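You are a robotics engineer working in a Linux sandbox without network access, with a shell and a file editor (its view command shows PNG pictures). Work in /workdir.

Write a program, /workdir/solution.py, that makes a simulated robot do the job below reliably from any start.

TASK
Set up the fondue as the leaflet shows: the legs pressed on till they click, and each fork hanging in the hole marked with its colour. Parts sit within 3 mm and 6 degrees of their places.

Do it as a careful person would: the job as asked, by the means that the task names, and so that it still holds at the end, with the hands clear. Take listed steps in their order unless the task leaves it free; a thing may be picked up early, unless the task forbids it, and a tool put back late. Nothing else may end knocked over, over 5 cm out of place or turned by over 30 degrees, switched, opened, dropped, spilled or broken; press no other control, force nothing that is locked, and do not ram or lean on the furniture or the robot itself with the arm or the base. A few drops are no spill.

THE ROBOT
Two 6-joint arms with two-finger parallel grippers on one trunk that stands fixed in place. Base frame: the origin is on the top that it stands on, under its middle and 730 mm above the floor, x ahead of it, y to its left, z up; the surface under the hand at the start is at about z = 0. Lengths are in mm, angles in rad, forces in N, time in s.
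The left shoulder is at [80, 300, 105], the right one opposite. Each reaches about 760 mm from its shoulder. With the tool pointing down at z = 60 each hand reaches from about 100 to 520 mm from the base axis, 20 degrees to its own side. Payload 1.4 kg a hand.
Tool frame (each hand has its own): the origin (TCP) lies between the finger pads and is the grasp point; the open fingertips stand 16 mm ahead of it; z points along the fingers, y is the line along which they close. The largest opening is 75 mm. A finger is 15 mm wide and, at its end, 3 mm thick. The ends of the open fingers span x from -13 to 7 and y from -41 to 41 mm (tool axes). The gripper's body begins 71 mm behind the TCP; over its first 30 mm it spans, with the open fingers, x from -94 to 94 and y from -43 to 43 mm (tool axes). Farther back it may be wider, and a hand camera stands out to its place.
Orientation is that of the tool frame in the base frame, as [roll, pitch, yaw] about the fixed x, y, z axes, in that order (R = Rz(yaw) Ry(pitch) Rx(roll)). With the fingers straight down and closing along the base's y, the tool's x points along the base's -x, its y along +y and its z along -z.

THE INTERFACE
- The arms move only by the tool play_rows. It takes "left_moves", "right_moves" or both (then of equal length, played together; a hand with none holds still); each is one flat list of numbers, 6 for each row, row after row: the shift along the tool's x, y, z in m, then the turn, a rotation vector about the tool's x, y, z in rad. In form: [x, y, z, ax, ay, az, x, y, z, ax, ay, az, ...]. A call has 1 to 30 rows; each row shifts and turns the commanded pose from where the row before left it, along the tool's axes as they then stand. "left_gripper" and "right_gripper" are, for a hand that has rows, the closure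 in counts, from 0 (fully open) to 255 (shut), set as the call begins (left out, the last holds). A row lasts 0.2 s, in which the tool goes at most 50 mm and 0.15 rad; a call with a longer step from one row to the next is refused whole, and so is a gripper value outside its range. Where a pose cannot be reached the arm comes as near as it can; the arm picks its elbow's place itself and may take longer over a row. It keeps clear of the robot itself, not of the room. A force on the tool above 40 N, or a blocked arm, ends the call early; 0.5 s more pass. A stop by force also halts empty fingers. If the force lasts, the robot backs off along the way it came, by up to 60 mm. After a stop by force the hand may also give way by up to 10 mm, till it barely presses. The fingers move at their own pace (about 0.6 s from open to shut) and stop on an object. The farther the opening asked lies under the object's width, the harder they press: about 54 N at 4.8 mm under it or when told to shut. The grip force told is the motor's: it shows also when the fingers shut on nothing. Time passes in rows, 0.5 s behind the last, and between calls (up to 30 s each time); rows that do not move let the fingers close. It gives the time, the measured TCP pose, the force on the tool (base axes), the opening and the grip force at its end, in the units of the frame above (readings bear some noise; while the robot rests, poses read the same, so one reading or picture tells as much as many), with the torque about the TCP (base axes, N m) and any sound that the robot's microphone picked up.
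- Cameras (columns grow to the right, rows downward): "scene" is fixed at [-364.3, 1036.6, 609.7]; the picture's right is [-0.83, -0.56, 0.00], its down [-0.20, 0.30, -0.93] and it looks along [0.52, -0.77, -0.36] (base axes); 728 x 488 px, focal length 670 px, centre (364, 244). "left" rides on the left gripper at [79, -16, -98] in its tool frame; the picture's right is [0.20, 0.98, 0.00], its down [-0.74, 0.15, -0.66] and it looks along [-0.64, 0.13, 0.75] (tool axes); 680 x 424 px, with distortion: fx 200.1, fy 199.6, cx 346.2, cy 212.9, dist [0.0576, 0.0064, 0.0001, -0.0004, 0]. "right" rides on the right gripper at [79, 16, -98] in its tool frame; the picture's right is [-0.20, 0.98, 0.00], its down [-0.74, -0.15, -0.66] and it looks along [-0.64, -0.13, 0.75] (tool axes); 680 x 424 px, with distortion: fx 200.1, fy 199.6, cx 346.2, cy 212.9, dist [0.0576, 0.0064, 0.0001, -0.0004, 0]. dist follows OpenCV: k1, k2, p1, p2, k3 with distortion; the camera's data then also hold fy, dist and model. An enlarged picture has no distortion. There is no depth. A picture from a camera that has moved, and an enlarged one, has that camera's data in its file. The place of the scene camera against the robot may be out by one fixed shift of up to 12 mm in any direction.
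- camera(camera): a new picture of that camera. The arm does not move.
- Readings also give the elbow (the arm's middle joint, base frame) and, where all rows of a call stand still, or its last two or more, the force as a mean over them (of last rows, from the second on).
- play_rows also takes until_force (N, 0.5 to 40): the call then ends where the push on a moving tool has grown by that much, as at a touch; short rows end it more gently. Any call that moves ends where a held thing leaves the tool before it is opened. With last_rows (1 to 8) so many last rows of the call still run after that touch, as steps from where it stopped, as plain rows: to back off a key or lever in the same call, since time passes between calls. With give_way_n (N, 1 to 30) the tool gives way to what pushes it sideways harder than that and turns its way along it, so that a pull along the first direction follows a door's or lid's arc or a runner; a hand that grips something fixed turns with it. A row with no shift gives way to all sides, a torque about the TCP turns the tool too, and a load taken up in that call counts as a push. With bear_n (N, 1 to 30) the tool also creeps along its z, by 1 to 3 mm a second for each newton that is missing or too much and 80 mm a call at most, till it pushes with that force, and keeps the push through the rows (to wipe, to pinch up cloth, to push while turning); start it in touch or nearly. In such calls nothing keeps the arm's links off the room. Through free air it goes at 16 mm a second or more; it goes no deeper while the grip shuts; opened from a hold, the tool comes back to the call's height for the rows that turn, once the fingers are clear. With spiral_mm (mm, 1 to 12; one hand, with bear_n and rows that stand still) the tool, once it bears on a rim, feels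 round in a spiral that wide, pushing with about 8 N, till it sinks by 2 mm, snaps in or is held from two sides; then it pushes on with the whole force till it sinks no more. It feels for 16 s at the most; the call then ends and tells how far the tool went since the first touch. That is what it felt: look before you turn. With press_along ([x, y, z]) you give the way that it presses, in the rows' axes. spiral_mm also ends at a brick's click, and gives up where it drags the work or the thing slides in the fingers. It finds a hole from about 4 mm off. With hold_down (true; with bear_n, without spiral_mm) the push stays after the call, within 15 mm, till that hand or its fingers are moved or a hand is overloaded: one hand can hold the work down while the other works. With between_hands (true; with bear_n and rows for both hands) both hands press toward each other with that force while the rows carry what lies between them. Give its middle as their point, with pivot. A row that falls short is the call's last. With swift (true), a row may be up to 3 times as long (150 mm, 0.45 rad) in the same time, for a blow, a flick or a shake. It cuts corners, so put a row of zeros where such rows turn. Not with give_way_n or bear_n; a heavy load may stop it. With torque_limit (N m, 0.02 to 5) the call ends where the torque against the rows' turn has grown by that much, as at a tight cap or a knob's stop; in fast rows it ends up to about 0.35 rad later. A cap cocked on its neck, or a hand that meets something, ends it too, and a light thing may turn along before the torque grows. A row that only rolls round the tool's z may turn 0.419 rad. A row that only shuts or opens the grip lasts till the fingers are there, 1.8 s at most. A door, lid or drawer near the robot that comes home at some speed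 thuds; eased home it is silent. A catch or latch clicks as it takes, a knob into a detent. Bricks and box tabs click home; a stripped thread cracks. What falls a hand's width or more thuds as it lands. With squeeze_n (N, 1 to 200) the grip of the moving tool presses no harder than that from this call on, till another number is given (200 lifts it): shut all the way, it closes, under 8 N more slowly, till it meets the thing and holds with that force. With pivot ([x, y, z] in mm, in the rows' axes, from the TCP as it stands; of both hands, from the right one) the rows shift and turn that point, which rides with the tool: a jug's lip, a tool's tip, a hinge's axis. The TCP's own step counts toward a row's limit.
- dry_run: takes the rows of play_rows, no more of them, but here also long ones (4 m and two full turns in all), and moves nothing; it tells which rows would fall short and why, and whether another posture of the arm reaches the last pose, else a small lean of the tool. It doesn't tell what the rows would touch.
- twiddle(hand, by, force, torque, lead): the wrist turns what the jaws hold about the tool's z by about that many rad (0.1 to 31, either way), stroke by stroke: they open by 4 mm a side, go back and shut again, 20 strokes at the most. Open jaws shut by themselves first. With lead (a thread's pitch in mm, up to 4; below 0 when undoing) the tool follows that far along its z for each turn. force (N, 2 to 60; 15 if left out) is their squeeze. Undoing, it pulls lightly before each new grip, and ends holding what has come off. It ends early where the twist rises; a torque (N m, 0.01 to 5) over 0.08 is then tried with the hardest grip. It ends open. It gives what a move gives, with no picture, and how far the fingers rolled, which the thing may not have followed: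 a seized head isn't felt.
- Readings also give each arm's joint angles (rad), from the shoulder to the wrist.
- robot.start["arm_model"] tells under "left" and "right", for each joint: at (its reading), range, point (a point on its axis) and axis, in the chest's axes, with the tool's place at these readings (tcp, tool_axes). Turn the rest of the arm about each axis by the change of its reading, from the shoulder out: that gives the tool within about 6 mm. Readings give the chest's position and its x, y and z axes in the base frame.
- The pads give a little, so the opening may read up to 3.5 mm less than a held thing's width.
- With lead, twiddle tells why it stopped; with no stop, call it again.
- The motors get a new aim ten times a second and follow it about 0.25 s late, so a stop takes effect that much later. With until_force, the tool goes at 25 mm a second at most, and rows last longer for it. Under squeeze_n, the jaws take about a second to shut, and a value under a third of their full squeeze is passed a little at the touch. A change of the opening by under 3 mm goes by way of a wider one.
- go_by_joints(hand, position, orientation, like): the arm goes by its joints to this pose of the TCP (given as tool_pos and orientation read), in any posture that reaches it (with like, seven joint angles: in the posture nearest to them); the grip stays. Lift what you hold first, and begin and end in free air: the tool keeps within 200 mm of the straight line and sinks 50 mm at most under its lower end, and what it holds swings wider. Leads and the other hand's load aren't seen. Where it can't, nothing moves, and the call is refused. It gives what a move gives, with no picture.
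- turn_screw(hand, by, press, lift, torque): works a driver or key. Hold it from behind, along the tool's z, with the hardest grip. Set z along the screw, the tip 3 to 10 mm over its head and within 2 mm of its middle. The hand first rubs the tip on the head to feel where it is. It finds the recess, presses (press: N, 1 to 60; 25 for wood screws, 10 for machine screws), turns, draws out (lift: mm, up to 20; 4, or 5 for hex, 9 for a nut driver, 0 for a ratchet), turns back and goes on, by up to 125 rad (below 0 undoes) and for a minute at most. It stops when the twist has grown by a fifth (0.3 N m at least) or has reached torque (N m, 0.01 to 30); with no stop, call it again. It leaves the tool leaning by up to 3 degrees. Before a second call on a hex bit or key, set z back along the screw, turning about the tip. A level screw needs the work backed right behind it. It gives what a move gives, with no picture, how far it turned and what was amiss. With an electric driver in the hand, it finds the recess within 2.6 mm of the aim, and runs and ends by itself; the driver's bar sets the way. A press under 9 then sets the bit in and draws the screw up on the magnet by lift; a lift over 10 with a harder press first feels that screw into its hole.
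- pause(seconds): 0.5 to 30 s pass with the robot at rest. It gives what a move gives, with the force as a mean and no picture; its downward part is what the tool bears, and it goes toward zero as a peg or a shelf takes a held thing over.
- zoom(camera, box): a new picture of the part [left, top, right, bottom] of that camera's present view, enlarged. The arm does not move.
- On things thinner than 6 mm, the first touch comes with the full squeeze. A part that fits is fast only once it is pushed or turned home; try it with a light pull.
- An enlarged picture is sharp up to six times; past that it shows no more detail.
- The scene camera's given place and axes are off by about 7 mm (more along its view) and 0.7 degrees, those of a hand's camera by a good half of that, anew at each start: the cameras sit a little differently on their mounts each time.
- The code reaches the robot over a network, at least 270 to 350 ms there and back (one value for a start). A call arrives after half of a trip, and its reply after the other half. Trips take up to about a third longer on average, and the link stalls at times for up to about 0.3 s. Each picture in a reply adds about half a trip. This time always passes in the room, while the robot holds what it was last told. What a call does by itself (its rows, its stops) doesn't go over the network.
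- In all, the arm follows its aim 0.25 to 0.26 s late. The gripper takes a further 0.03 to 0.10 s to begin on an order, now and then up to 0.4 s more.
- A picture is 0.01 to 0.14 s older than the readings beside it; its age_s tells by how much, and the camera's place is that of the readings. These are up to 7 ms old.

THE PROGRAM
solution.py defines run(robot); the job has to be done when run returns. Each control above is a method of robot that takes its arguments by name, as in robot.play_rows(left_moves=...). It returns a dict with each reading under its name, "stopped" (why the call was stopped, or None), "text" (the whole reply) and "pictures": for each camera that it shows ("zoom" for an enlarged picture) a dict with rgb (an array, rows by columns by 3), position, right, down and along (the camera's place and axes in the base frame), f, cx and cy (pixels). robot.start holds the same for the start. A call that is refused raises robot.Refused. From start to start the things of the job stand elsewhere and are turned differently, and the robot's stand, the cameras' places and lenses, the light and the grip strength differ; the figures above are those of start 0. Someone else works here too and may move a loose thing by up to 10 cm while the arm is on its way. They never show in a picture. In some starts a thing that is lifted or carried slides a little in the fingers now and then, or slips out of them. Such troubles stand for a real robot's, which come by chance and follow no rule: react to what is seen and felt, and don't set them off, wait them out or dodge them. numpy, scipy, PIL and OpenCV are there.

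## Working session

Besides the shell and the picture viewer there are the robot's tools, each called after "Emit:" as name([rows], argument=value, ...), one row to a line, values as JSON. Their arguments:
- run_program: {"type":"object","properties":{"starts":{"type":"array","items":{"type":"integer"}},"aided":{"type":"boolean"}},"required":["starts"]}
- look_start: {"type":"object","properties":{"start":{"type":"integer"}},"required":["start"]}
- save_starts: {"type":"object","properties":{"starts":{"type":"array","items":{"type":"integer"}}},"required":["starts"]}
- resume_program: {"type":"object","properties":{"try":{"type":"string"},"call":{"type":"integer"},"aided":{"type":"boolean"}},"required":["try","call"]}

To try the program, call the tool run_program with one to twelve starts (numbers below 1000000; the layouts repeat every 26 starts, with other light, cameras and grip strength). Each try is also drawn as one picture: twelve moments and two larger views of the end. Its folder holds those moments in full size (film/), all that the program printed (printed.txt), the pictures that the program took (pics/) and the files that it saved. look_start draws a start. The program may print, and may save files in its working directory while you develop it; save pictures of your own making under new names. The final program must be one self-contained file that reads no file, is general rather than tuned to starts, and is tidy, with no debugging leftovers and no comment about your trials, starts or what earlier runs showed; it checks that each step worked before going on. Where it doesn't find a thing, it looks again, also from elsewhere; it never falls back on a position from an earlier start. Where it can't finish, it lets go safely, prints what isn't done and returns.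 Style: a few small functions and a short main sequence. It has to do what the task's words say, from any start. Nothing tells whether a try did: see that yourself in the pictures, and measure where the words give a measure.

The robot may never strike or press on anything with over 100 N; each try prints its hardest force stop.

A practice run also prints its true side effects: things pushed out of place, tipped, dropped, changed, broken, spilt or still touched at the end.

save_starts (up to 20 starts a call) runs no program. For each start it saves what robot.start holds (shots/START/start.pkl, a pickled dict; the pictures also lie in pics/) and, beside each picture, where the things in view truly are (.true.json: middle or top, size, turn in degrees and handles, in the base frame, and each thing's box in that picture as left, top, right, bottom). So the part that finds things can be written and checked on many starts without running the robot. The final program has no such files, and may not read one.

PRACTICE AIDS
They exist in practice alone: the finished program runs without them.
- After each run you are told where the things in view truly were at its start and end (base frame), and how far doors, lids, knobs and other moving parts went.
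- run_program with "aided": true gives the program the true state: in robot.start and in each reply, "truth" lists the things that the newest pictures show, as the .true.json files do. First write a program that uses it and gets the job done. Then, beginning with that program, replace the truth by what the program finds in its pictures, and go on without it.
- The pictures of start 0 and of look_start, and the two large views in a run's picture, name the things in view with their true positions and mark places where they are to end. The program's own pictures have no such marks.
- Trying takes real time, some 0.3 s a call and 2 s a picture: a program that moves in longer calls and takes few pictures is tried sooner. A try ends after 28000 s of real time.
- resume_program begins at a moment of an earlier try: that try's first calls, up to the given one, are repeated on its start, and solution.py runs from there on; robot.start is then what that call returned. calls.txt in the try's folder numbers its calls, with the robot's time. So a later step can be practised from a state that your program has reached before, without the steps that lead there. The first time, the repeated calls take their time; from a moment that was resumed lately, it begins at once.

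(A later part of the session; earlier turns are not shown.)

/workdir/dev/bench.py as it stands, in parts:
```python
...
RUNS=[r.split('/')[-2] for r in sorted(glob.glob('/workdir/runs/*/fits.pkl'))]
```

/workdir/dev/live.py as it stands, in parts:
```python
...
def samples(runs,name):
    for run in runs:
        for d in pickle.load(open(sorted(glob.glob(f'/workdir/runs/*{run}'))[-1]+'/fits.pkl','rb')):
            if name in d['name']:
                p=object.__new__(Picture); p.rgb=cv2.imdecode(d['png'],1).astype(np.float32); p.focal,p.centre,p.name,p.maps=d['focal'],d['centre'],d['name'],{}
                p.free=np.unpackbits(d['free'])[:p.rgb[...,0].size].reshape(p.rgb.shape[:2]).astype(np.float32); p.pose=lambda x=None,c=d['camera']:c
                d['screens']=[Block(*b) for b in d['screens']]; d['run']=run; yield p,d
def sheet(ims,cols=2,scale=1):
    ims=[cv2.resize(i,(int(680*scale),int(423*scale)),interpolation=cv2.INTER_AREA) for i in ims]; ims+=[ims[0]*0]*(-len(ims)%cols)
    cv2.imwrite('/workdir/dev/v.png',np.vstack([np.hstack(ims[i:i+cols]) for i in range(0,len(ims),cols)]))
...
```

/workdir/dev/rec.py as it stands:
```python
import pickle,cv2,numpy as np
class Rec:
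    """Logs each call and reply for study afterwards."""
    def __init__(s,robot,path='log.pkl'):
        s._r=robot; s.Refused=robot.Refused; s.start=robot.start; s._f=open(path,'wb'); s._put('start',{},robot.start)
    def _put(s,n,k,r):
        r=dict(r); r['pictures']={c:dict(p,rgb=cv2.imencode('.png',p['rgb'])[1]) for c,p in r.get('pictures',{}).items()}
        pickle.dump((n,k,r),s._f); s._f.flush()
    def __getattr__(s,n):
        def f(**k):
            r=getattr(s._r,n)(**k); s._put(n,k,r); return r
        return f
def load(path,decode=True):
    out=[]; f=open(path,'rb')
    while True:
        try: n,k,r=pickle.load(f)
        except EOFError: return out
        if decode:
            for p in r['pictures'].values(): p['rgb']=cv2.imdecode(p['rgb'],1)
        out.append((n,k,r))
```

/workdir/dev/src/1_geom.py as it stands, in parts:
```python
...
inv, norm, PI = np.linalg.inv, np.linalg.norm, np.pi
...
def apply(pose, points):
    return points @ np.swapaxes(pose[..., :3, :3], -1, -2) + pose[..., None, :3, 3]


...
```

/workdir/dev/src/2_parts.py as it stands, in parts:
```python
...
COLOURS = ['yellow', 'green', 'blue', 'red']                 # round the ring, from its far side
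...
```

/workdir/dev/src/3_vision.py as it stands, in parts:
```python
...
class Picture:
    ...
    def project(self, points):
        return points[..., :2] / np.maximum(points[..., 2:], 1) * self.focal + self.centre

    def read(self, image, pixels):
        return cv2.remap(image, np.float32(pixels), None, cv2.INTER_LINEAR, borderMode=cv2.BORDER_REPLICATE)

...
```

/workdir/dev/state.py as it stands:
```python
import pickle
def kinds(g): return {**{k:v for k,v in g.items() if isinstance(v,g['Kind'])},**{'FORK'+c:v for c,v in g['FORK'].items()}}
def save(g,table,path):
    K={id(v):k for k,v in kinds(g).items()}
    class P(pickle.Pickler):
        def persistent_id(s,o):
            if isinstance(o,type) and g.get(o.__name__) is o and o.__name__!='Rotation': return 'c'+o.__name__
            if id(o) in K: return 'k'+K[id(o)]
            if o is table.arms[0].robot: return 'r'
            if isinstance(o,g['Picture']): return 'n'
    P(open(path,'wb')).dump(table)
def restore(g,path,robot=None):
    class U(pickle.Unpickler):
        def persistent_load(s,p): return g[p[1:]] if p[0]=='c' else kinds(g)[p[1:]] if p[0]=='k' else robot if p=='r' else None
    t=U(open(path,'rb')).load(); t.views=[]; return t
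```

```bash
cd /workdir; sort -n dev/mem.txt | tail -1; f=runs/027_start94/debug.txt; n=$(grep -n "== blue fork" $f | head -1 | cut -d: -f1); sed -n "$((n-1)),$((n+62))p" $f | grep -v "route\|leg " | cut -c1-130
```

```text
2419
#### job 8 call 529 t 992.6
== blue fork
 grip left (8, 44) cost 3.86 h138
   fit 627 c538 blue fork OK n110 s1.00 u3 [ 3.2 -1.9  0.6 -0.1 -0.1 -0.1  0.5] 3.7px/mm
  settle [ 0.5  1.5  1.7 -0.1  0.  -0.2] bias [-2.7 -4.4  5.1 -6.4 -4.3  0.8] F [ 0.   1.9 -2.1]
   fit 628 c541 blue fork OK n115 s1.00 u3 [ 0.7 -0.7  1.3 -0.1 -0.2 -0.   0.4] 4.3px/mm
  settle [-0.4 -1.1  2.8  0.4 -0.4 -0.2] bias [-2.2 -2.9  5.8 -5.8 -4.5  1.3] F [-0.4 -0.4  0.1]
  settle [ 0.2 -0.2  1.6  0.1 -0.3 -0.1] bias [-2.1 -2.   6.3 -5.8 -4.   1.5] F [-0.5  2.1 -2.7]
   fit 629 c545 blue fork OK n102 s0.94 u1 [-0.1  0.9 -0.4  0.1  0.   0.   0.3] 4.5px/mm
 at grasp [-1.8 -0.6 -1.8  0.2 -0.4 -0.1]
 opening 13.0
   fit 630 c548 blue fork OK n80 s1.00 u2 [-0.5  0.3  0.5  0.4  0.9  0.   0.2] 4.4px/mm
   fit 631 c548 blue fork OK n80 s1.00 u1 [-0.4  0.2  0.7  0.3  0.7 -0.   0.1] 4.4px/mm
   fit 632 c548 blue fork OK n80 s1.00 u1 [-2.6  1.  -0.1  1.2  3.  -0.5  0.5] 4.4px/mm
  sees blue fork [41, 36, 31] 
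  settle [-0.6  0.4  0.2  0.1  0.1  0.1] bias [-2.3 -1.6  6.5 -6.3 -5.   1. ] F [ 2.1 -3.3  4.8]
   fit 633 c552 blue fork OK n82 s1.00 u1 [-0.1 -0.  -0.1  0.1  0.  -0.2  0.3] 4.6px/mm
   fit 634 c552 blue fork OK n81 s1.00 u0 [-0.2 -0.  -0.1  0.1  0.1 -0.1  0.3] 4.6px/mm
   fit 635 c552 blue fork OK n77 s0.99 u1 [-4.3  1.2  0.   1.   3.1 -0.8  0.3] 4.6px/mm
  sees blue fork [42, 36, 29] 
   fit 636 c553 ring OK n347 s0.90 u5 [ 0.8 -1.6 -0.9  0.9 -0.2  0.4 -0.4] 2.6px/mm
   fit 637 c553 board OK n40 s1.00 u0 [-0.1  0.1  0.   0.   0.   0.   0. ] 2.2px/mm
   fit 638 c553 pot OK n205 s0.73 u7 [-0.3 -1.2  0.8  0.3 -0.2 -0.2  0.5] 2.5px/mm
   fit 639 c553 ring OK n347 s0.91 u3 [ 0.8 -1.6 -0.9  0.9 -0.3  0.4 -0.4] 2.6px/mm
   fit 640 c553 board OK n41 s1.00 u0 [-0.1  0.1  0.   0.   0.   0.   0.1] 2.2px/mm
   fit 641 c553 pot OK n205 s0.73 u9 [-1.1 -1.   1.2  0.5 -0.4  0.1  0.5] 2.5px/mm
  sees board [236, 206] 
   fit 642 c553 ring OK n85 s0.91 u3 [ 0.1  0.  -0.   0.1  0.  -0.  -0.5] 2.4px/mm
 hover [-1.5  1.6 86.3 -0.9  0.3 -0.7]
  settle [ 0.2  0.2 -0.   0.1 -0.2  0.1] bias [-2.7 -0.4  5.3 -5.1 -5.4 -0.1] F [1.  1.5 0.5]
   fit 643 c555 blue fork OK n81 s1.00 u1 [-0.3  0.   0.   0.   0.2  0.1  0.3] 4.6px/mm
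   fit 644 c555 blue fork OK n81 s1.00 u1 [-0.4 -0.   0.1 -0.   0.2  0.   0.2] 4.6px/mm
   fit 645 c555 blue fork OK n80 s1.00 u2 [-3.6  1.1 -0.6  1.1  3.2  0.4  0.5] 4.6px/mm
  sees blue fork [42, 36, 31] 
   fit 646 c556 ring OK n349 s0.91 u3 [-0.4 -0.9 -0.2 -0.1  0.  -0.2 -0.4] 2.6px/mm
   fit 647 c556 board OK n44 s1.00 u0 [ 0. -0.  0. -0. -0. -0.  0.] 2.3px/mm
   fit 648 c556 pot OK n197 s0.73 u2 [-0.1 -0.   0.1  0.2 -0.1 -0.   0.3] 2.5px/mm
   fit 649 c556 ring OK n348 s0.91 u1 [-0.4 -0.9 -0.2 -0.   0.  -0.2 -0.4] 2.6px/mm
   fit 650 c556 board OK n44 s1.00 u0 [ 0.  -0.1  0.  -0.  -0.  -0.   0. ] 2.3px/mm
   fit 651 c556 pot OK n197 s0.74 u2 [-0.1  0.   0.1  0.2 -0.1 -0.   0.3] 2.6px/mm
  sees board [237, 208] 
   fit 652 c556 ring OK n93 s0.92 u2 [ 0.1 -0.   0.   0.   0.  -0.  -0.5] 2.5px/mm
 hover [ 0.8  0.5 75.2 -0.1  0.   0.1]
  settle [ 0.4  1.2 -0.6  0.1  0.3 -0. ] bias [-7.6 -0.1  4.6 -5.2 -7.7 -2.1] F [-0.6 -1.   1.2]
  settle [-0.4 -1.6 -1.   0.   0.2  0.2] bias [-6.  -1.6  4.5 -4.7 -7.5 -1.7] F [ 1.2  0.5 -0.9]
  settle [-0.1 -0.1  0.5  0.1 -0.  -0. ] bias [-6.1 -1.5  5.1 -4.9 -7.9 -1.9] F [-0.6  1.  -1.1]
   fit 653 c560 blue fork OK n81 s0.99 u1 [-0.3 -0.  -0.1  0.   0.2  0.2  0.2] 4.6px/mm
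   fit 654 c560 blue fork OK n80 s0.99 u1 [-0.4 -0.1 -0.  -0.1  0.3  0.   0.2] 4.6px/mm
   fit 655 c560 blue fork OK n80 s1.00 u1 [-3.8  0.7 -0.8  1.   3.4  0.3  0.4] 4.6px/mm
  sees blue fork [41, 35, 31] 
   fit 656 c561 ring OK n345 s0.92 u11 [ 0.5  1.2 -0.1  0.   0.   0.2 -0.4] 2.6px/mm
   fit 657 c561 board OK n45 s1.00 u1 [ 0.1  0.2  0.   0.1 -0.   0.   0. ] 2.3px/mm
   fit 658 c561 pot OK n190 s0.77 u1 [ 0.   0.1  0.1  0.2 -0.1 -0.   0.2] 2.6px/mm
   fit 659 c561 ring OK n345 s0.92 u1 [ 0.5  1.3 -0.1  0.  -0.   0.2 -0.4] 2.6px/mm
   fit 660 c561 board OK n45 s1.00 u0 [ 0.   0.1  0.   0.  -0.   0.   0.1] 2.3px/mm
   fit 661 c561 pot OK n190 s0.77 u2 [ 0.   0.   0.1  0.2 -0.1 -0.   0.2] 2.6px/mm
  sees board [244, 211] 
   fit 662 c561 ring OK n89 s0.94 u3 [ 0.1  0.   0.1  0.  -0.   0.  -0.5] 2.5px/mm
 hover [-0.8 -1.2 75.5 -0.1  0.3 -0. ]
  settle [-0.  -0.5 -0.1  0.1  0.1  0.2] bias [-5.9 -2.1  5.3 -4.7 -8.4 -2.8] F [1.  0.8 0.2]
   fit 663 c563 blue fork OK n81 s1.00 u0 [-0.2  0.  -0.   0.1  0.2 -0.3  0.3] 4.6px/mm
   fit 664 c563 blue fork OK n80 s1.00 u0 [-0.3  0.  -0.   0.1  0.2 -0.3  0.2] 4.6px/mm
```

```bash
cd /workdir; f=runs/027_start94/debug.txt; n=$(grep -n "== blue fork" $f | head -1 | cut -d: -f1); sed -n "$((n+60)),$((n+330))p" $f | grep "down to\|TROUBLE\|hover" | cut -c1-130 | head -20; cat > dev/t25.py <<'E'
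from live import *
from rec import load
L=load('/workdir/runs/027_start94/log.pkl',False)
g=lambda c:cv2.imdecode(L[c][2]['pictures']['zoom']['rgb'],1)[...,::-1]
a=g(556)
sheet([g(538),g(548),a,cv2.imread('/workdir/runs/027_start94/fits/645.jpg')])
E
cd dev; python3 t25.py
```

```text
 hover [ 0.   0.4 74.8  0.2  0.3 -0.4]
 hover [ 0.8 -0.3 75.3 -0.1  0.1 -0.4]
 down to 66 [ 2.6 -2.9 70.4 -1.2 -0.6  0.1] F [-0.8 -2.4  5.9]
TROUBLE it does not go into its seat
 hover [ 0.1  0.4 84.2  0.2  0.2  0.3]
 hover [-0.7  0.4 75.7 -0.2  0.2 -0.3]
 hover [-0.2  0.5 74.8 -0.   0.1 -0.2]
 hover [ 1.2 -0.2 74.5 -0.1 -0.1 -0.2]
 hover [ 0.3  0.  74.5  0.   0.1 -0.2]
 down to 66 [ 2.2 -1.9 70.  -1.1 -0.7 -0.2] F [1.  1.1 3.3]
TROUBLE it does not go into its seat
 hover [-0.3  1.  84.7  0.1  0.1 -0. ]
 hover [-0.9  0.8 74.2  0.3  0.3 -0.2]
 hover [-0.3  0.6 75.9 -0.   0.1 -0.1]
 hover [ 0.1 -0.1 75.4 -0.1  0.1 -0. ]
 hover [-0.1  0.7 75.3  0.1  0.1 -0.4]
 down to 66 [ 2.2 -2.7 70.2 -1.2 -0.7 -0.1] F [0.1 0.8 4.6]
TROUBLE it does not go into its seat
 hover [ 1.2  0.7 84.2  0.3  0.3  0.2]
 hover [-0.9 -1.1 74.4 -0.   0.2  0.4]
```

View /workdir/dev/v.png

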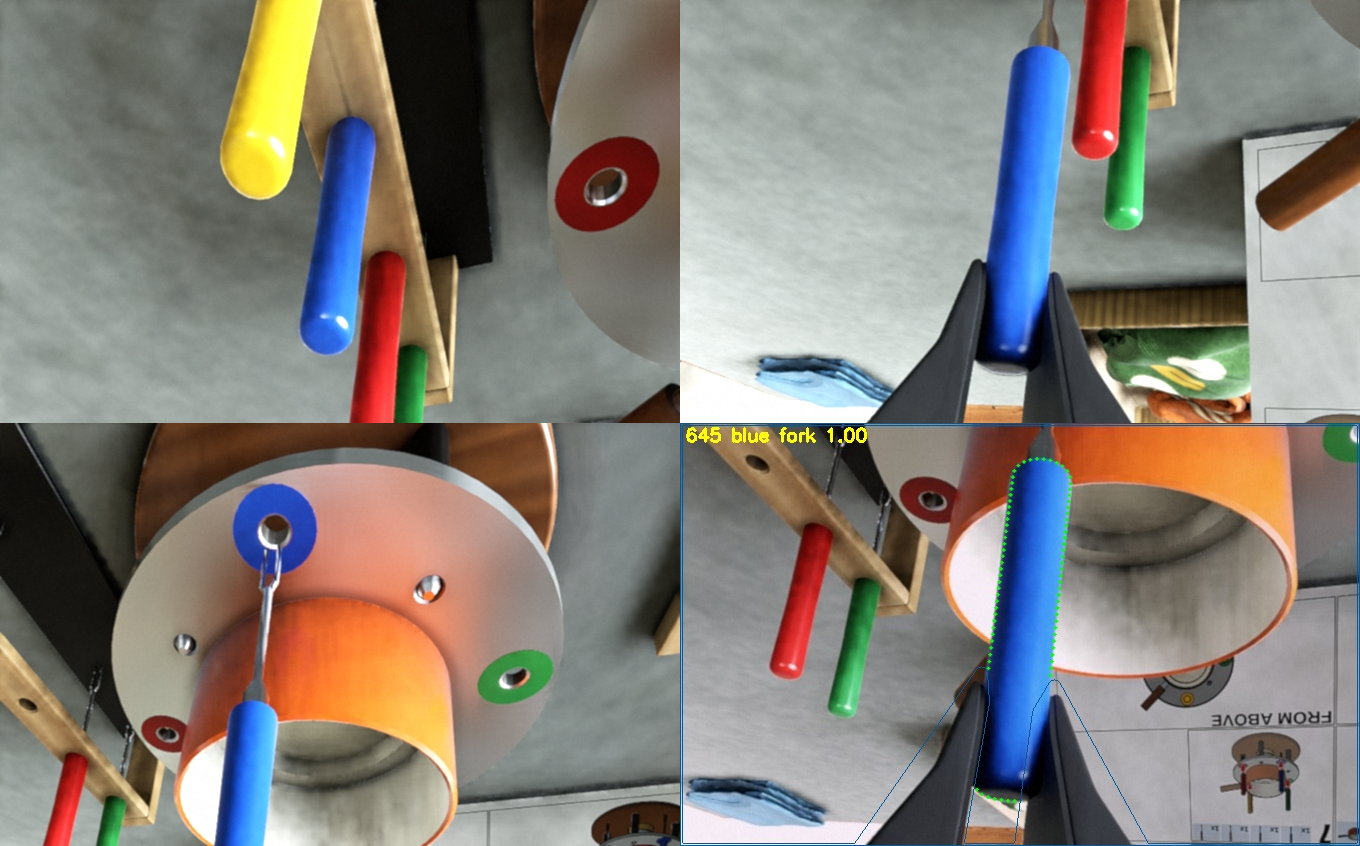

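```bash
cd /workdir/dev; cat > b9.py <<'E'
from bench import *
R=[r for r in RUNS if r.startswith('026')]
zs=np.arange(60,156,.2); us=np.arange(-12,12.01,.2); out=[]
for held in (False,True):
  for c in COLOURS:
    acc=0;w=0;n=0;W=[]
    for p,d in samples(R,c+' fork'):
        if d['held']!=held or not d['ok']: continue
        cam=inv(d['view'])[:3,3]; a=np.r_[-cam[1],cam[0],0]/norm(cam[:2])
        P=us[None,:,None]*a+zs[:,None,None]*[0,0,1]
        px=p.project(apply(d['view'],P.reshape(-1,3)).reshape(P.shape)); f=p.read(p.free,px)[...,None]; im=p.read(p.rgb,px); acc=acc+im*f; w=w+f; n+=1
        row=[]
        for z in range(74,146,6):
            i=int((z-60)/.2); s=im[i-4:i+5].mean(0); g=norm(np.diff(s,axis=0),axis=1)**2; m=(us[1:]+us[:-1])/2
            e=[(g*m*(abs(m-k*6.7)<1.3)).sum()/(g*(abs(m-k*6.7)<1.3)).sum() for k in (-1,1)]
            row.append((e[1]-e[0])/2 if f[i,20:-20].min()>.5 else np.nan)
        W.append(row)
    print(held,c,n,np.round(np.nanmedian(W,0),2).tolist())
    out.append((acc/(w+1e-3)).astype(np.uint8)[::-1,:,::-1])
im=np.hstack(out).copy()
for z in (71,147): im[int(round((zs[-1]-z)/.2)),::3]=255
cv2.imwrite('v.png',im)
E
python3 b9.py 2>/dev/null
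```

```text
False yellow 15 [7.11, 6.99, 6.9, 6.8, 6.73, 6.64, 6.56, 6.6, 6.71, 6.8, 6.88, 6.96]
False green 19 [6.93, 6.89, 6.81, 6.73, 6.62, 6.54, 6.45, 6.54, 6.67, 6.75, 6.89, 6.95]
False blue 22 [7.04, 6.95, 6.84, 6.75, 6.66, 6.58, 6.52, 6.63, 6.76, 6.83, 6.92, 6.96]
False red 11 [6.92, 6.87, 6.77, 6.71, 6.64, 6.53, 6.48, 6.58, 6.67, 6.76, 6.87, 6.98]
True yellow 11 [7.06, 6.96, 6.87, 6.76, 6.69, 6.71, 6.57, 6.66, nan, nan, nan, nan]
True green 20 [7.07, 6.96, 6.88, 6.81, 6.74, 6.69, 6.62, 6.7, nan, nan, nan, nan]
True blue 18 [7.08, 7.01, 6.92, 6.82, 6.69, 6.61, 6.51, 6.56, nan, nan, nan, nan]
True red 8 [6.97, 6.89, 6.81, 6.73, 6.65, 6.57, 6.54, 6.63, nan, nan, nan, nan]
```

View /workdir/dev/v.png

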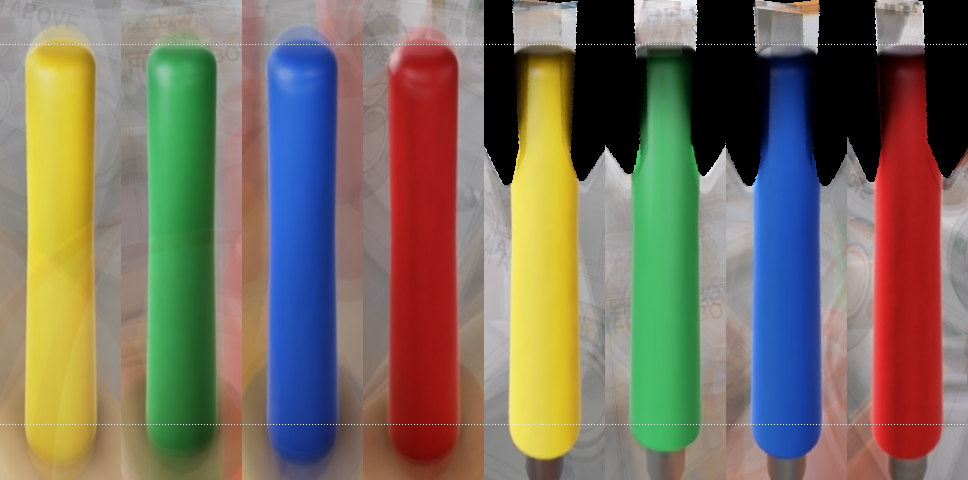

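```bash
cd /workdir; ls dev dev/src; wc -l dev/src/*; cat dev/src/1_*.py dev/src/2_*.py
```

```text
dev:
__pycache__
all3.sh
b1.py
b2.py
b3.py
b4.py
b5.py
b6.py
b7.py
b8.py
b9.py
bench.py
build.py
c1.py
common.py
d23.pkl
d5.pkl
debug.py
dry.pkl
dry2.pkl
e.py
ed.py
f1.py
fm.py
g1.py
g10.py
g2.py
g3.py
g4.py
g5.py
g6.py
g7.py
g8.py
g9.py
hard.pkl
harvest.py
judge.py
k1.py
k2.py
kin.py
layouts.txt
live.py
lock0
lock1
lock2
lock3
lock4
lock5
lock6
lock7
lock8
m0.png
m12.png
m18.png
m24.png
m6.png
mem.txt
mont.py
mot.py
o.txt
rec.py
replay.py
src
src_026
state.py
survey.pkl
t0.py
t1.py
t10.py
t11.py
t12.py
t13.py
t14.py
t15.py
t16.py
t17.py
t18.py
t19.py
t2.py
t20.py
t21.py
t22.py
t23.py
t24.py
t25.py
t3.py
t4.py
t5.py
t6.py
t7.py
t8.py
t9.py
v.png
v1.png
vis0.py

dev/src:
1_geom.py
2_parts.py
3_vision.py
4_arm.py
5_task.py
6_main.py
  162 dev/src/1_geom.py
  119 dev/src/2_parts.py
  199 dev/src/3_vision.py
  245 dev/src/4_arm.py
  193 dev/src/5_task.py
  300 dev/src/6_main.py
 1218 total
"""Sets up the fondue: cup, tea light, four legs, ring, pot and four forks, in the leaflet's order.

The hand cameras find each part by its colours and then fit its outline. One Kalman filter holds
the places of all parts and the errors of both arms, so every picture also calibrates the arm.
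Lengths are in mm, angles in rad; a pose is a 4 x 4 matrix, and most functions take stacks of them.
"""
from collections import namedtuple
from contextlib import suppress

import cv2
import numpy as np
from scipy.linalg import block_diag
from scipy.ndimage import gaussian_filter1d
from scipy.spatial.transform import Rotation

inv, norm, PI = np.linalg.inv, np.linalg.norm, np.pi
RANDOM = np.random.default_rng(0)


class Trouble(Exception):
    """A step did not work."""


# ---------------------------------------------------------------- geometry

def shift(x=0, y=0, z=0):
    offset = np.stack(np.broadcast_arrays(x, y, z), -1)
    pose = np.tile(np.eye(4), offset.shape[:-1] + (1, 1))
    pose[..., :3, 3] = offset
    return pose


def spin(axis, angle):
    i, j = {'x': (1, 2), 'y': (2, 0), 'z': (0, 1)}[axis]
    pose = np.tile(np.eye(4), np.shape(angle) + (1, 1))
    pose[..., i, i] = pose[..., j, j] = np.cos(angle)
    pose[..., j, i], pose[..., i, j] = np.sin(angle), -np.sin(angle)
    return pose


def as_pose(step):
    """The pose for a step of six numbers: a shift and a rotation vector."""
    step = np.array(step, float)
    pose = shift(step[..., 0], step[..., 1], step[..., 2])
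    turn = Rotation.from_rotvec(step[..., 3:].reshape(-1, 3)).as_matrix()
    pose[..., :3, :3] = turn.reshape(step.shape[:-1] + (3, 3))
    return pose


def as_step(pose):
    turn = Rotation.from_matrix(pose[..., :3, :3].reshape(-1, 3, 3).copy()).as_rotvec()
    return np.concatenate([pose[..., :3, 3], turn.reshape(pose.shape[:-2] + (3,))], -1)


def apply(pose, points):
    return points @ np.swapaxes(pose[..., :3, :3], -1, -2) + pose[..., None, :3, 3]


def heading(pose):
    return np.arctan2(pose[..., 1, 0], pose[..., 0, 0])


def circle(radius, z, count=12, start=0.0):
    angle = start + np.arange(count) * 2 * PI / count
    return np.c_[radius * np.cos(angle), radius * np.sin(angle), np.full(count, z)]


class Belief:
    """A Kalman filter. What it is asked or told is a pose, given as a function of its state."""

    def __init__(self):
        self.x, self.cov = np.zeros(0), np.zeros((0, 0))

    def add(self, sigma):
        self.x = np.r_[self.x, np.zeros(len(sigma))]
        self.cov = block_diag(self.cov, np.diag(np.square(sigma)))
        return np.arange(len(self.x) - len(sigma), len(self.x))

    def saved(self):
        return self.x.copy(), self.cov.copy()

    def restore(self, saved):
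        self.x, self.cov = (field.copy() for field in saved)

    def loosen(self, span, sigma, keep=1.0):
        scale = np.ones(len(self.x))
        scale[span] = keep
        self.x, self.cov = self.x * scale, self.cov * np.outer(scale, scale)
        self.cov[span, span] += np.square(sigma)

    def predict(self, function):
        """Gives the pose, its slope against the state and its covariance."""
        poses = function(self.x + 1e-5 * np.eye(len(self.x) + 1, len(self.x), -1))
        slope = as_step(inv(poses[0]) @ poses[1:]).T / 1e-5
        return poses[0], slope, slope @ self.cov @ slope.T

    def update(self, slope, before, step, after):
        """Takes in that a predicted pose was found a step off, its covariance going from before to after."""
        gain = self.cov @ slope.T @ inv(before)
        self.x = self.x + gain @ step
        self.cov = self.cov - gain @ (before - after) @ gain.T
        self.cov = (self.cov + self.cov.T) / 2

    def insist(self, function, sigma):
        """Takes in that the pose is the identity, to within sigma."""
        pose, slope, cov = self.predict(function)
        self.update(slope, cov + np.diag(np.square(sigma)), as_step(inv(pose)), 0)

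    def redefine(self, span, function):
        """Lets the span stand for the error of this pose from now on."""
        pose, slope, _ = self.predict(function)
        change = np.eye(len(self.x))
        change[span] = slope
        self.x[span], self.cov = 0, change @ self.cov @ change.T
        return pose


# ---------------------------------------------------------------- the robot's build

SIGN = {'left': -1, 'right': 1}
MOUNT = {'left': as_pose([78.7, -16.3, -98, -.5997, -.4877, 1.3039]),
         'right': as_pose([78.7, 16.3, -98, -.5152, -.6324, 1.6901])}
LINKS = [(shift(20), 'y'), (shift(z=264), 'y'), (shift(-60, 0, 245), 'y'), (shift(z=74), 'x'), (shift(), 'z')]
FLANGE = shift(44, 0, 166.3)
LOW = np.array([-2.58, -1.536, .42, -1.536, -1.536, -2.059])
HIGH = np.array([2.58, 2.059, 3.054, 1.536, 1.536, 2.059])
FRICTION = np.array([.005, .010, .011, .007, .007, .006])    # how far each joint trails its aim
STIFFNESS = np.array([75, 75, 75, 10, 10, 10]) * 1e3         # N mm per rad


def frames(side, q):
    """The poses of the six links and of the tool at these joint angles."""
    out = [shift(60, -300 * SIGN[side], 105) @ spin('z', q[..., 0])]
    for i, (offset, axis) in enumerate(LINKS, 1):
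        out.append(out[-1] @ offset @ spin(axis, q[..., i]))
    return out + [out[-1] @ FLANGE]


def joints(side, tool):
    """The joint angles for a pose of the tool; nan where it is too far."""
    x, y, z = np.moveaxis((tool @ inv(FLANGE))[..., :3, 3] - [60, -300 * SIGN[side], 105], -1, 0)
    yaw = np.arctan2(y, x)
    rest = spin('z', -yaw) @ tool
    pitch = np.arctan2(rest[..., 0, 2], rest[..., 2, 2]) % (2 * PI)
    out, up = np.hypot(x, y) - 20 - 74 * np.sin(pitch), z - 74 * np.cos(pitch)
    upper, fore = 264, np.hypot(60, 245)
    cosine = (out ** 2 + up ** 2 - upper ** 2 - fore ** 2) / (2 * upper * fore)
    bend = np.arccos(np.where(abs(cosine) < 1, cosine, np.nan))
    shoulder = np.arctan2(out, up) - np.arctan2(fore * np.sin(bend), upper + fore * cosine)
    elbow = bend + np.arctan2(60, 245)
    return np.stack([yaw, shoulder, elbow, pitch - shoulder - elbow, np.arcsin(np.clip(-rest[..., 1, 2], -1, 1)),
                     np.arctan2(rest[..., 1, 0], rest[..., 1, 1])], -1)


def finger_edges(opening, side):
    """The outer front edge and the inner back edge of a finger, from the tip on, in the tool's frame."""
    along = np.array([0, 10, 20, 32, 48, 62])
    front = np.c_[np.full(6, 7), side * (opening / 2 + np.array([1.1, 3.4, 4.9, 7.8, 14.6, 20.3])), 16 - along]
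    back = np.c_[[-.4, -12.5, -21.7, -31.4, -44.5, -75], side * (opening / 2 + .04 * along - .56), 16 - along]
    return front, back


# ---------------------------------------------------------------- the kit

Block = namedtuple('Block', 'pose half radius bore')
Kind = namedtuple('Kind', 'blocks outlines spots turns')


def block(radius, foot, top, half=(0, 0), bore=-1e3, at=shift()):
    """An upright cylinder or tube, or with half a box with corners of that radius."""
    return Block(at @ shift(z=(foot + top) / 2), (*half, (top - foot) / 2), radius, bore)


def core(b):
    """The block made solid and a little smaller."""
    return Block(b.pose, np.maximum(np.array(b.half) - 2, 0), b.radius - 2.5, -1e3)


def lathe(*profile, at=shift()):
    """Points on a turned shape, from its radii and heights."""
    return apply(at, np.vstack([circle(radius, z, 72) for radius, z in profile]))


def column(radius, foot, top, count=1):
    return np.vstack([circle(radius, z, count) for z in np.linspace(foot, top, 5)])


COLOURS = ['yellow', 'green', 'blue', 'red']                 # round the ring, from its far side
PINS = [shift(*p) for p in circle(68, 0, 4, PI / 4)]
HOLES = dict(zip(COLOURS, (shift(*p) for p in circle(81, 0, 4))))
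PEGS = [shift(x, 0, 12) for x in (-69, -23, 23, 69)]
HANDLE = shift(74.5, 0, 55.3) @ spin('y', 1.46)
SHEET = spin('y', .49)
PRINTS = np.array([[0, 210 - u, 297 - v] for u, v in
                   [(57, 78), (160, 88), (262, 92), (365, 97), (50, 172), (148, 172), (252, 174), (90, 245)]])

# blocks: the room it takes. outlines: convex shapes, each with the tone in which it stands out.
# spots: where it shows a colour (weight above 0) or does not. turns: the headings that look different.
BOARD = Kind([block(100, 0, 16, bore=25)] + [block(4, 16, 28, at=pin) for pin in PINS],
             [('warm', lathe((100, 1), (100, 13), (99, 15), (97, 16)))]
             + [('any', lathe((3.8, 16), (3.8, 26.4), (2.65, 28), at=pin)) for pin in PINS]
             + [('cool', lathe((2.65, 28), at=pin)) for pin in PINS],
             [('brown', .6, circle(42, 16)), ('brown', .9, circle(88, 16, 24)), ('brown', -1, circle(116, 8, 24))]
             + [('brown', -.2, apply(pin, column(1.5, 17, 27, 3))) for pin in PINS], np.radians(np.arange(-45, 45, 3)))
RING = Kind([block(97, 0, 7, bore=48.5)],
            [('any', lathe((97.2, 0), (97.2, 7)))] + [(c, lathe((14, 7), at=HOLES[c])) for c in COLOURS],
            [(c, .4, apply(HOLES[c], circle(9, 7, 6))) for c in COLOURS], np.radians(np.arange(-180, 180, 5)))
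CUP = Kind([block(24, 0, 19, bore=20)], [('gilt', lathe((24, 0), (24, 19)))],
           [('gold', 1, circle(15, 14)), ('gold', -1, circle(38, 10))], [0])
LIGHT = Kind([block(19, 0, 16)], [('any', lathe((18.8, 15))), ('any', lathe((19.1, -.3), (19, 15)))],
             [('white', 1, circle(11, 15)), ('white', -1.5, circle(30, 12))], [0])
LEG = Kind([block(7.5, 0, 70), block(3.6, 70, 81)], [('dim', lathe((7.3, -.5), (7.45, 69.5)))],
           [('black', 1.2, column(0, 15, 62)), ('black', -1.2, column(17, 15, 62, 6))], [0])
PEG_BOARD = Kind([block(0, 0, 20, (95, 22))], [('dim', lathe((7.5, 8), (7.5, 70), at=peg)) for peg in PEGS],
                 [(name, weight / 6, apply(peg, points)) for peg in PEGS for name, weight, points in LEG.spots]
                 + [('tan', .6, np.array([[x, y, 20] for x in (-88, -46, 0, 46, 88) for y in (-12, 12)])),
                    ('tan', -.4, np.array([[x, y, 10] for x in (-112, -46, 46, 112) for y in (-38, 38)]))],
                 np.radians(np.arange(-90, 90, 4)))
POT = Kind([block(57, 42, 70, bore=54), block(57, 14, 42), block(47.3, 0, 14), block(9, -16, 65, at=HANDLE)],
           [('warm', lathe((56.3, 16.5), (58.2, 68.8), (58.4, 70))), ('cool', lathe((55.5, 70))),
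            ('warm', lathe((8.3, -2), (9.2, 56), (7.6, 60), (4.6, 63), at=HANDLE))],
           [('brown', .8, circle(56, 45)), ('brown', -.4, circle(30, 70, 6)), ('brown', -.6, circle(95, 45)[1:]),
            ('brown', .6, apply(HANDLE, column(0, 5, 57))),
            ('brown', -.6, apply(HANDLE @ spin('z', PI / 2), column(22, 25, 57, 2)))],
           np.radians(np.arange(-180, 180, 5)))
FORK = {c: Kind([block(7, 71, 147), block(3.5, 0, 71)], [(c, lathe((6.7, 70.5), (6.6, 144.2), (5, 145.6)))],
                [(c, 1.2, column(0, 80, 140)), (c, -1.2, column(17, 80, 140, 6))], [0]) for c in COLOURS}
HOLDER = Kind([block(0, 0, 86, (98, 15)), block(0, 0, 10, (98, 30))], [], [], [])
REST = Kind([block(0, -14, 0, (6, 51))] + [block(0, -14, 0, (90, 6), at=shift(y=y)) for y in (-45, 45)], [], [], [])
LEAFLET = Kind([block(1, 0, 297, (30, 210), at=SHEET @ shift(30))], [],
               [('tan', 1.2, apply(SHEET, PRINTS)), ('tan', -.6, apply(SHEET, PRINTS + [0, 52, 0])),
                ('tan', -.6, apply(SHEET, PRINTS - [0, 52, 0]))], np.radians(np.arange(-40, 41, 2)))


def gaps(points, blocks):
    """How far each point lies outside each block; the blocks make the last axis."""
    pose, half, radius, bore = (np.array(field, np.float32) for field in zip(*blocks))
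    back = inv(pose)
    flat = np.reshape(points, (-1, 3)).astype(np.float32)
    x, y, z = (abs(flat @ back[:, i, :3].T + back[:, i, 3]) - half[:, i] for i in range(3))
    out = np.sqrt(np.maximum(x, 0) ** 2 + np.maximum(y, 0) ** 2) + np.minimum(np.maximum(x, y), 0)
    out = np.maximum(out - radius, bore - out)
    gap = np.sqrt(np.maximum(out, 0) ** 2 + np.maximum(z, 0) ** 2) + np.minimum(np.maximum(out, z), 0)
    return gap.reshape(np.shape(points)[:-1] + (-1,))


def flat(slide, turn=0.001):
    """The uncertainty of a thing that stands level."""
    return [slide, slide, .1, .001, .001, turn]


class Thing:
    """A part with its uncertain pose, on the table or carried by a hand or by another part."""

    carrier = base = origin = None
    lost = clicked = installed = False

    def __init__(self, belief, name, kind):
        self.belief, self.name, self.kind, self.span = belief, name, kind, belief.add(np.ones(6))

    def pose(self, x=None):
        x = self.belief.x if x is None else x
        own = self.base @ as_pose(x[..., self.span])
        return self.carrier.pose(x) @ own if self.carrier else own

    def put(self, pose, sigma, carrier=None):
        self.base, self.carrier = pose, carrier
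        self.belief.loosen(self.span, sigma, keep=0)

    def loosen(self, sigma):
        self.belief.loosen(self.span, sigma)

    def hand_to(self, carrier):
        relative = (lambda x: inv(carrier.pose(x)) @ self.pose(x)) if carrier else self.pose
        self.base, self.carrier = self.belief.redefine(self.span, relative), carrier

    def blocks(self):
        pose = self.pose()
        return [b._replace(pose=pose @ b.pose) for b in self.kind.blocks]
```

```bash
cd /workdir; cat dev/src/3_*.py
```

```text
# ---------------------------------------------------------------- seeing

HUES = {'brown': (19, 8, .3), 'gold': (37, 11, .62), 'tan': (22, 22, .25), 'yellow': (51, 10, .3),
        'green': (133, 25, .25), 'blue': (224, 20, .3), 'red': (-4, 12, .3)}    # hue, its spread, least saturation
TONES = {'warm': (1, -.5, -.5), 'cool': (-1, .5, .5), 'gilt': (0, 1, -1), 'dim': (-.1, -.1, -.1),    # weights of R, G, B
         'yellow': (.3, .7, -1), 'green': (-.7, 1, -.3), 'blue': (-.7, -.3, 1), 'red': (.7, -1, .3)}
CELL = 4
TABLE = np.stack(np.meshgrid(np.arange(-80, 600, CELL), np.arange(-960, 720, CELL), 0, indexing='ij'), -1)[:, :, 0]


def ramp(value, width):
    return np.clip(.5 + value / width, 0, 1)


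class Picture:
    """A picture of a hand camera, with the state of the arm at which it was taken."""

    def __init__(self, arm, shot):
        self.arm, self.q, self.opening = arm, arm.q, arm.opening
        self.rgb = shot['rgb'].astype(np.float32) / arm.white
        self.focal, self.centre = shot['f'], np.float32([shot['cx'], shot['cy']]) - .5
        self.size = np.array(self.rgb.shape[1::-1])
        self.free = np.pad(np.ones(self.size[::-1] - 6, np.float32), 3)
        palm = np.array([[x, y, z] for x in (-95, 7) for y in (-62, 62) for z in (-55, -110)])
        hand = [np.vstack(finger_edges(self.opening, side)) for side in (-1, 1)] + [palm]
        for points in hand:
            hull = cv2.convexHull(self.project(apply(inv(arm.mount()), points)).astype(np.int32))
            cv2.fillConvexPoly(self.free, hull, 0)
            cv2.polylines(self.free, [hull], True, 0, int(4 + self.focal / 80))

    def pose(self, x=None):
        return self.arm.pose(x, self.q) @ self.arm.mount(x)

    def project(self, points):
        return points[..., :2] / np.maximum(points[..., 2:], 1) * self.focal + self.centre

    def read(self, image, pixels):
        return cv2.remap(image, np.float32(pixels), None, cv2.INTER_LINEAR, borderMode=cv2.BORDER_REPLICATE)

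    def colour(self, name):
        """How well each pixel has that colour, from 0 to 1."""
        hue, saturation, value = cv2.split(cv2.cvtColor(cv2.GaussianBlur(self.rgb, (0, 0), .7), cv2.COLOR_RGB2HSV))
        if name in HUES:
            middle, spread, least = HUES[name]
            match = ramp(spread - abs((hue - middle + 180) % 360 - 180), 4) * ramp(saturation - least, .2)
            return match * ramp(value - 35, 20) * self.free
        ground = cv2.medianBlur(np.clip(value, 1, 255).astype(np.uint8), 91)
        match = ramp(.5 - value / ground, .3) if name == 'black' else ramp(value / ground - 1.3, .3)
        return match * ramp(.4 * value + 10 - saturation * value * 1.5, 20) * self.free

    def matches(self, spots, stances):
        """For each stance, how well the colours fit a thing at each place of the table; about 1 at best."""
        view, planes, rim = inv(self.pose()), {}, 60
        colours = {name: self.colour(name) for name in {spot[0] for spot in spots}}
        rows, columns = TABLE.shape[:2]
        wide = np.moveaxis(np.mgrid[-rim:rows + rim, -rim:columns + rim], 0, -1) * CELL + TABLE[0, 0, :2]
        wide = (wide @ view[:3, :2].T + view[:3, 3]).astype(np.float32)
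        for stance in stances:
            match = np.zeros((rows, columns), np.float32)
            for name, weight, points in spots:
                for x, y, z in np.round(apply(stance, points) / CELL).astype(int) + [rim, rim, 0]:
                    if (name, z) not in planes:
                        pixels = self.project(wide + np.float32(view[:3, 2] * z * CELL))
                        planes[name, z] = self.read(colours[name], pixels)
                    match += weight / len(points) * planes[name, z][x:x + rows, y:y + columns]
            yield match


def scan(pictures, spots, stances, allowed):
    """Yields the poses on the table at which the pictures show these colours, the best first."""
    votes = np.zeros(allowed.shape, np.float32)
    for picture in pictures:
        for vote, match in zip(votes, picture.matches(spots, stances)):
            vote += np.clip(match - .15, 0, None) ** 2
    votes *= allowed
    best = votes.max(0)
    while best.max() > .2:
        row, column = np.unravel_index(best.argmax(), best.shape)
        DEBUG('candidate', TABLE[row, column], round(float(best.max()), 2))  #DEV
        yield shift(*TABLE[row, column]) @ stances[votes[:, row, column].argmax()]
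        best[norm(TABLE - TABLE[row, column], axis=-1) < 25] = 0


Edge = namedtuple('Edge', 'points normals tones line')


def trace(picture, view, corners, tone, count):
    """Evenly spaced points on a line of corners, with its normals in the picture and its tone."""
    pixels = picture.project(apply(view, corners))
    sides = np.diff(pixels, axis=0)
    length = np.r_[0, np.cumsum(norm(sides, axis=1))]
    count = int(np.clip(length[-1] / 3, 6, count))
    at = (np.arange(count) + .5) / count * length[-1]
    sides = sides[np.clip(np.searchsorted(length, at) - 1, 0, None)]
    return Edge(np.stack([np.interp(at, length, c) for c in corners.T], -1),
                sides[:, ::-1] * [1, -1] / (norm(sides, axis=1, keepdims=True) + 1e-9),
                np.tile(TONES.get(tone, (0, 0, 0)), (count, 1)), np.zeros(count, int))


def join(lines):
    return Edge(*map(np.concatenate, zip(*(edge._replace(line=edge.line + i) for i, edge in enumerate(lines)))))


def outline(picture, view, kind, screens):
    """The points of a thing's outlines that neither the hand nor one of the blocks hides."""
    lines = []
    for tone, points in kind.outlines:
        pixels = picture.project(apply(view, points)).astype(np.float32)
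        hull = cv2.convexHull(pixels, returnPoints=False).ravel()
        lines.append(trace(picture, view, points[np.r_[hull, hull[0]]], tone, 40 + np.ptp(points, axis=0).max()))
    edge = join(lines)
    seen = apply(view, edge.points)
    keep = (picture.read(picture.free, picture.project(seen[None]))[0] > .5) & (seen[:, 2] > 20)
    if screens and keep.any():
        along = np.geomspace(1, 300, 60)[:, None]
        rays = seen[keep] * np.clip(1 - along / norm(seen[keep], axis=1), 0, 1)[..., None]
        keep[keep] = (gaps(apply(picture.pose(), rays), screens).min(-1) > .3 + .015 * along).all(0)
    return Edge(*(field[keep] for field in edge))


def contrast(inner, outer, tones):
    """How much more of its tone an edge has inside than outside; any other difference counts a little."""
    change = (inner - outer) / (inner + outer + 30) * 2
    return (change * tones).sum(-1) + abs(change).sum(-1) * np.where(tones.any(-1), .025 * np.ptp(tones, axis=-1), .1)


def roam(picture, view, edge, cov):
    """Searches the likely steps from a predicted view for the one that lays the outline on edges."""
    root, steps = np.linalg.cholesky(cov), np.zeros((1, 6))
    few = Edge(*(field[::len(field) // 100 + 1] for field in edge))
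    trials = picture.project(apply(view @ as_pose(RANDOM.normal(size=(50, 6)) @ root.T), few.points))
    blur, spread = np.median(trials.std(0)), 1.3
    while blur * spread > 1.5:
        width = np.clip(blur * spread / 4, 1.5, 5 * picture.focal / norm(view[:3, 3]))
        soft = cv2.GaussianBlur(picture.rgb, (0, 0), width / 2)
        steps = np.vstack([steps, np.resize(steps, (1000, 6)) + RANDOM.normal(0, spread, (1000, 6))])
        pixels = picture.project(apply(view @ as_pose(steps @ root.T), few.points))
        inner, outer = (picture.read(soft, pixels + way * width * few.normals) for way in (-1, 1))
        score = (np.tanh(contrast(inner, outer, few.tones) / .2) * picture.read(picture.free, pixels)).mean(1)
        steps = steps[np.argsort(.003 * (steps ** 2).sum(1) - score)[:15]]
        spread *= .5
    return root @ steps[0]


def nearest_edges(picture, pixels, edge, reach):
    """How far along its normal each point is from an edge of its tone, and whether there is one."""
    along = np.arange(-reach - 4, reach + 4.1, .5)
    lines = pixels[:, None] + edge.normals[:, None] * along[:, None]
    aside = edge.normals[:, None, ::-1] * [1, -1]
    strip = np.mean([picture.read(picture.rgb, lines + k * aside) for k in (-1, 0, 1)], 0)
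    strip = gaussian_filter1d(strip, 1.2, axis=1)
    inner, outer, along = strip[:, :-6], strip[:, 6:], along[3:-3]
    strength = contrast(inner, outer, edge.tones[:, None])
    best = (strength * np.exp(-.5 * (along / reach) ** 2)).argmax(1)
    weight = (norm(inner - outer, axis=2) * np.maximum(strength, 0)) ** 2 * (abs(along - along[best, None]) < 2.1)
    offset = (weight * along).sum(1) / (weight.sum(1) + 1e-9)
    return offset, (strength[np.arange(len(best)), best] > .04) & (abs(offset) < reach + 1)


def fit(belief, picture, function, edges_at):
    """Fits an outline to the picture and gives the evidence for it: above 0 if it fits, 0 if it is hidden.

    A fit that holds is told to the belief.
    """
    view, slope, cov = belief.predict(function)
    cov = cov + np.diag(np.square([.1, .1, .1, .001, .001, .001]))
    edge = edges_at(view)
    if len(edge.points) < 12:
        return 0
    scale = picture.focal / np.median(apply(view, edge.points)[:, 2])
    noise = np.hypot(.4, .15 * scale)
    step = np.r_[roam(picture, view, edge, cov), 0]          # the last number: how much too wide the outline looks
    prior = inv(block_diag(cov, (.7 * noise) ** 2))
    for reach in (6, 4, 3, 3):
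        edge = edges_at(view @ as_pose(step[:6]))
        if len(edge.points) < 12:
            return 0
        pixels = picture.project(apply(view @ as_pose(step[:6] + 1e-5 * np.eye(7, 6, -1)), edge.points))
        pull = np.c_[((pixels[1:] - pixels[0]) * edge.normals).sum(-1).T / 1e-5, np.ones(len(edge.points))]
        offset, found = nearest_edges(picture, pixels[0], edge, reach * noise)
        wanted = offset + pull[:, :6] @ step[:6]
        for _ in range(4):
            miss = (wanted - pull @ step) / noise
            weight = found / (1 + (2 * miss / reach) ** 2) ** 2
            share = np.bincount(edge.line, weight)[edge.line] / np.bincount(edge.line)[edge.line]
            weight *= (share > .25 * (reach < 4)) / noise ** 2 / max(2, len(found) / 40)
            after = inv(prior + pull.T * weight @ pull)
            step = after @ (pull.T * weight @ wanted)
    votes = np.where(edge.tones.any(-1), 1, .5)
    support, surprise = np.average(found & (abs(miss) < 2.5), weights=votes), step @ prior @ step
    evidence = votes.sum() * (support * (surprise < 30) - min(.5, .3 + 15 / len(found)))
    REPORT(picture, view, step, edge, offset, found & (abs(miss) < 2.5), support, surprise, evidence > 0, scale)  #DEV
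    if evidence > 0:
        belief.update(slope, cov, step[:6], after[:6, :6])
    return evidence


def REPORT(*a): pass  #DEV
def DEBUG(*a): pass  #DEV
```

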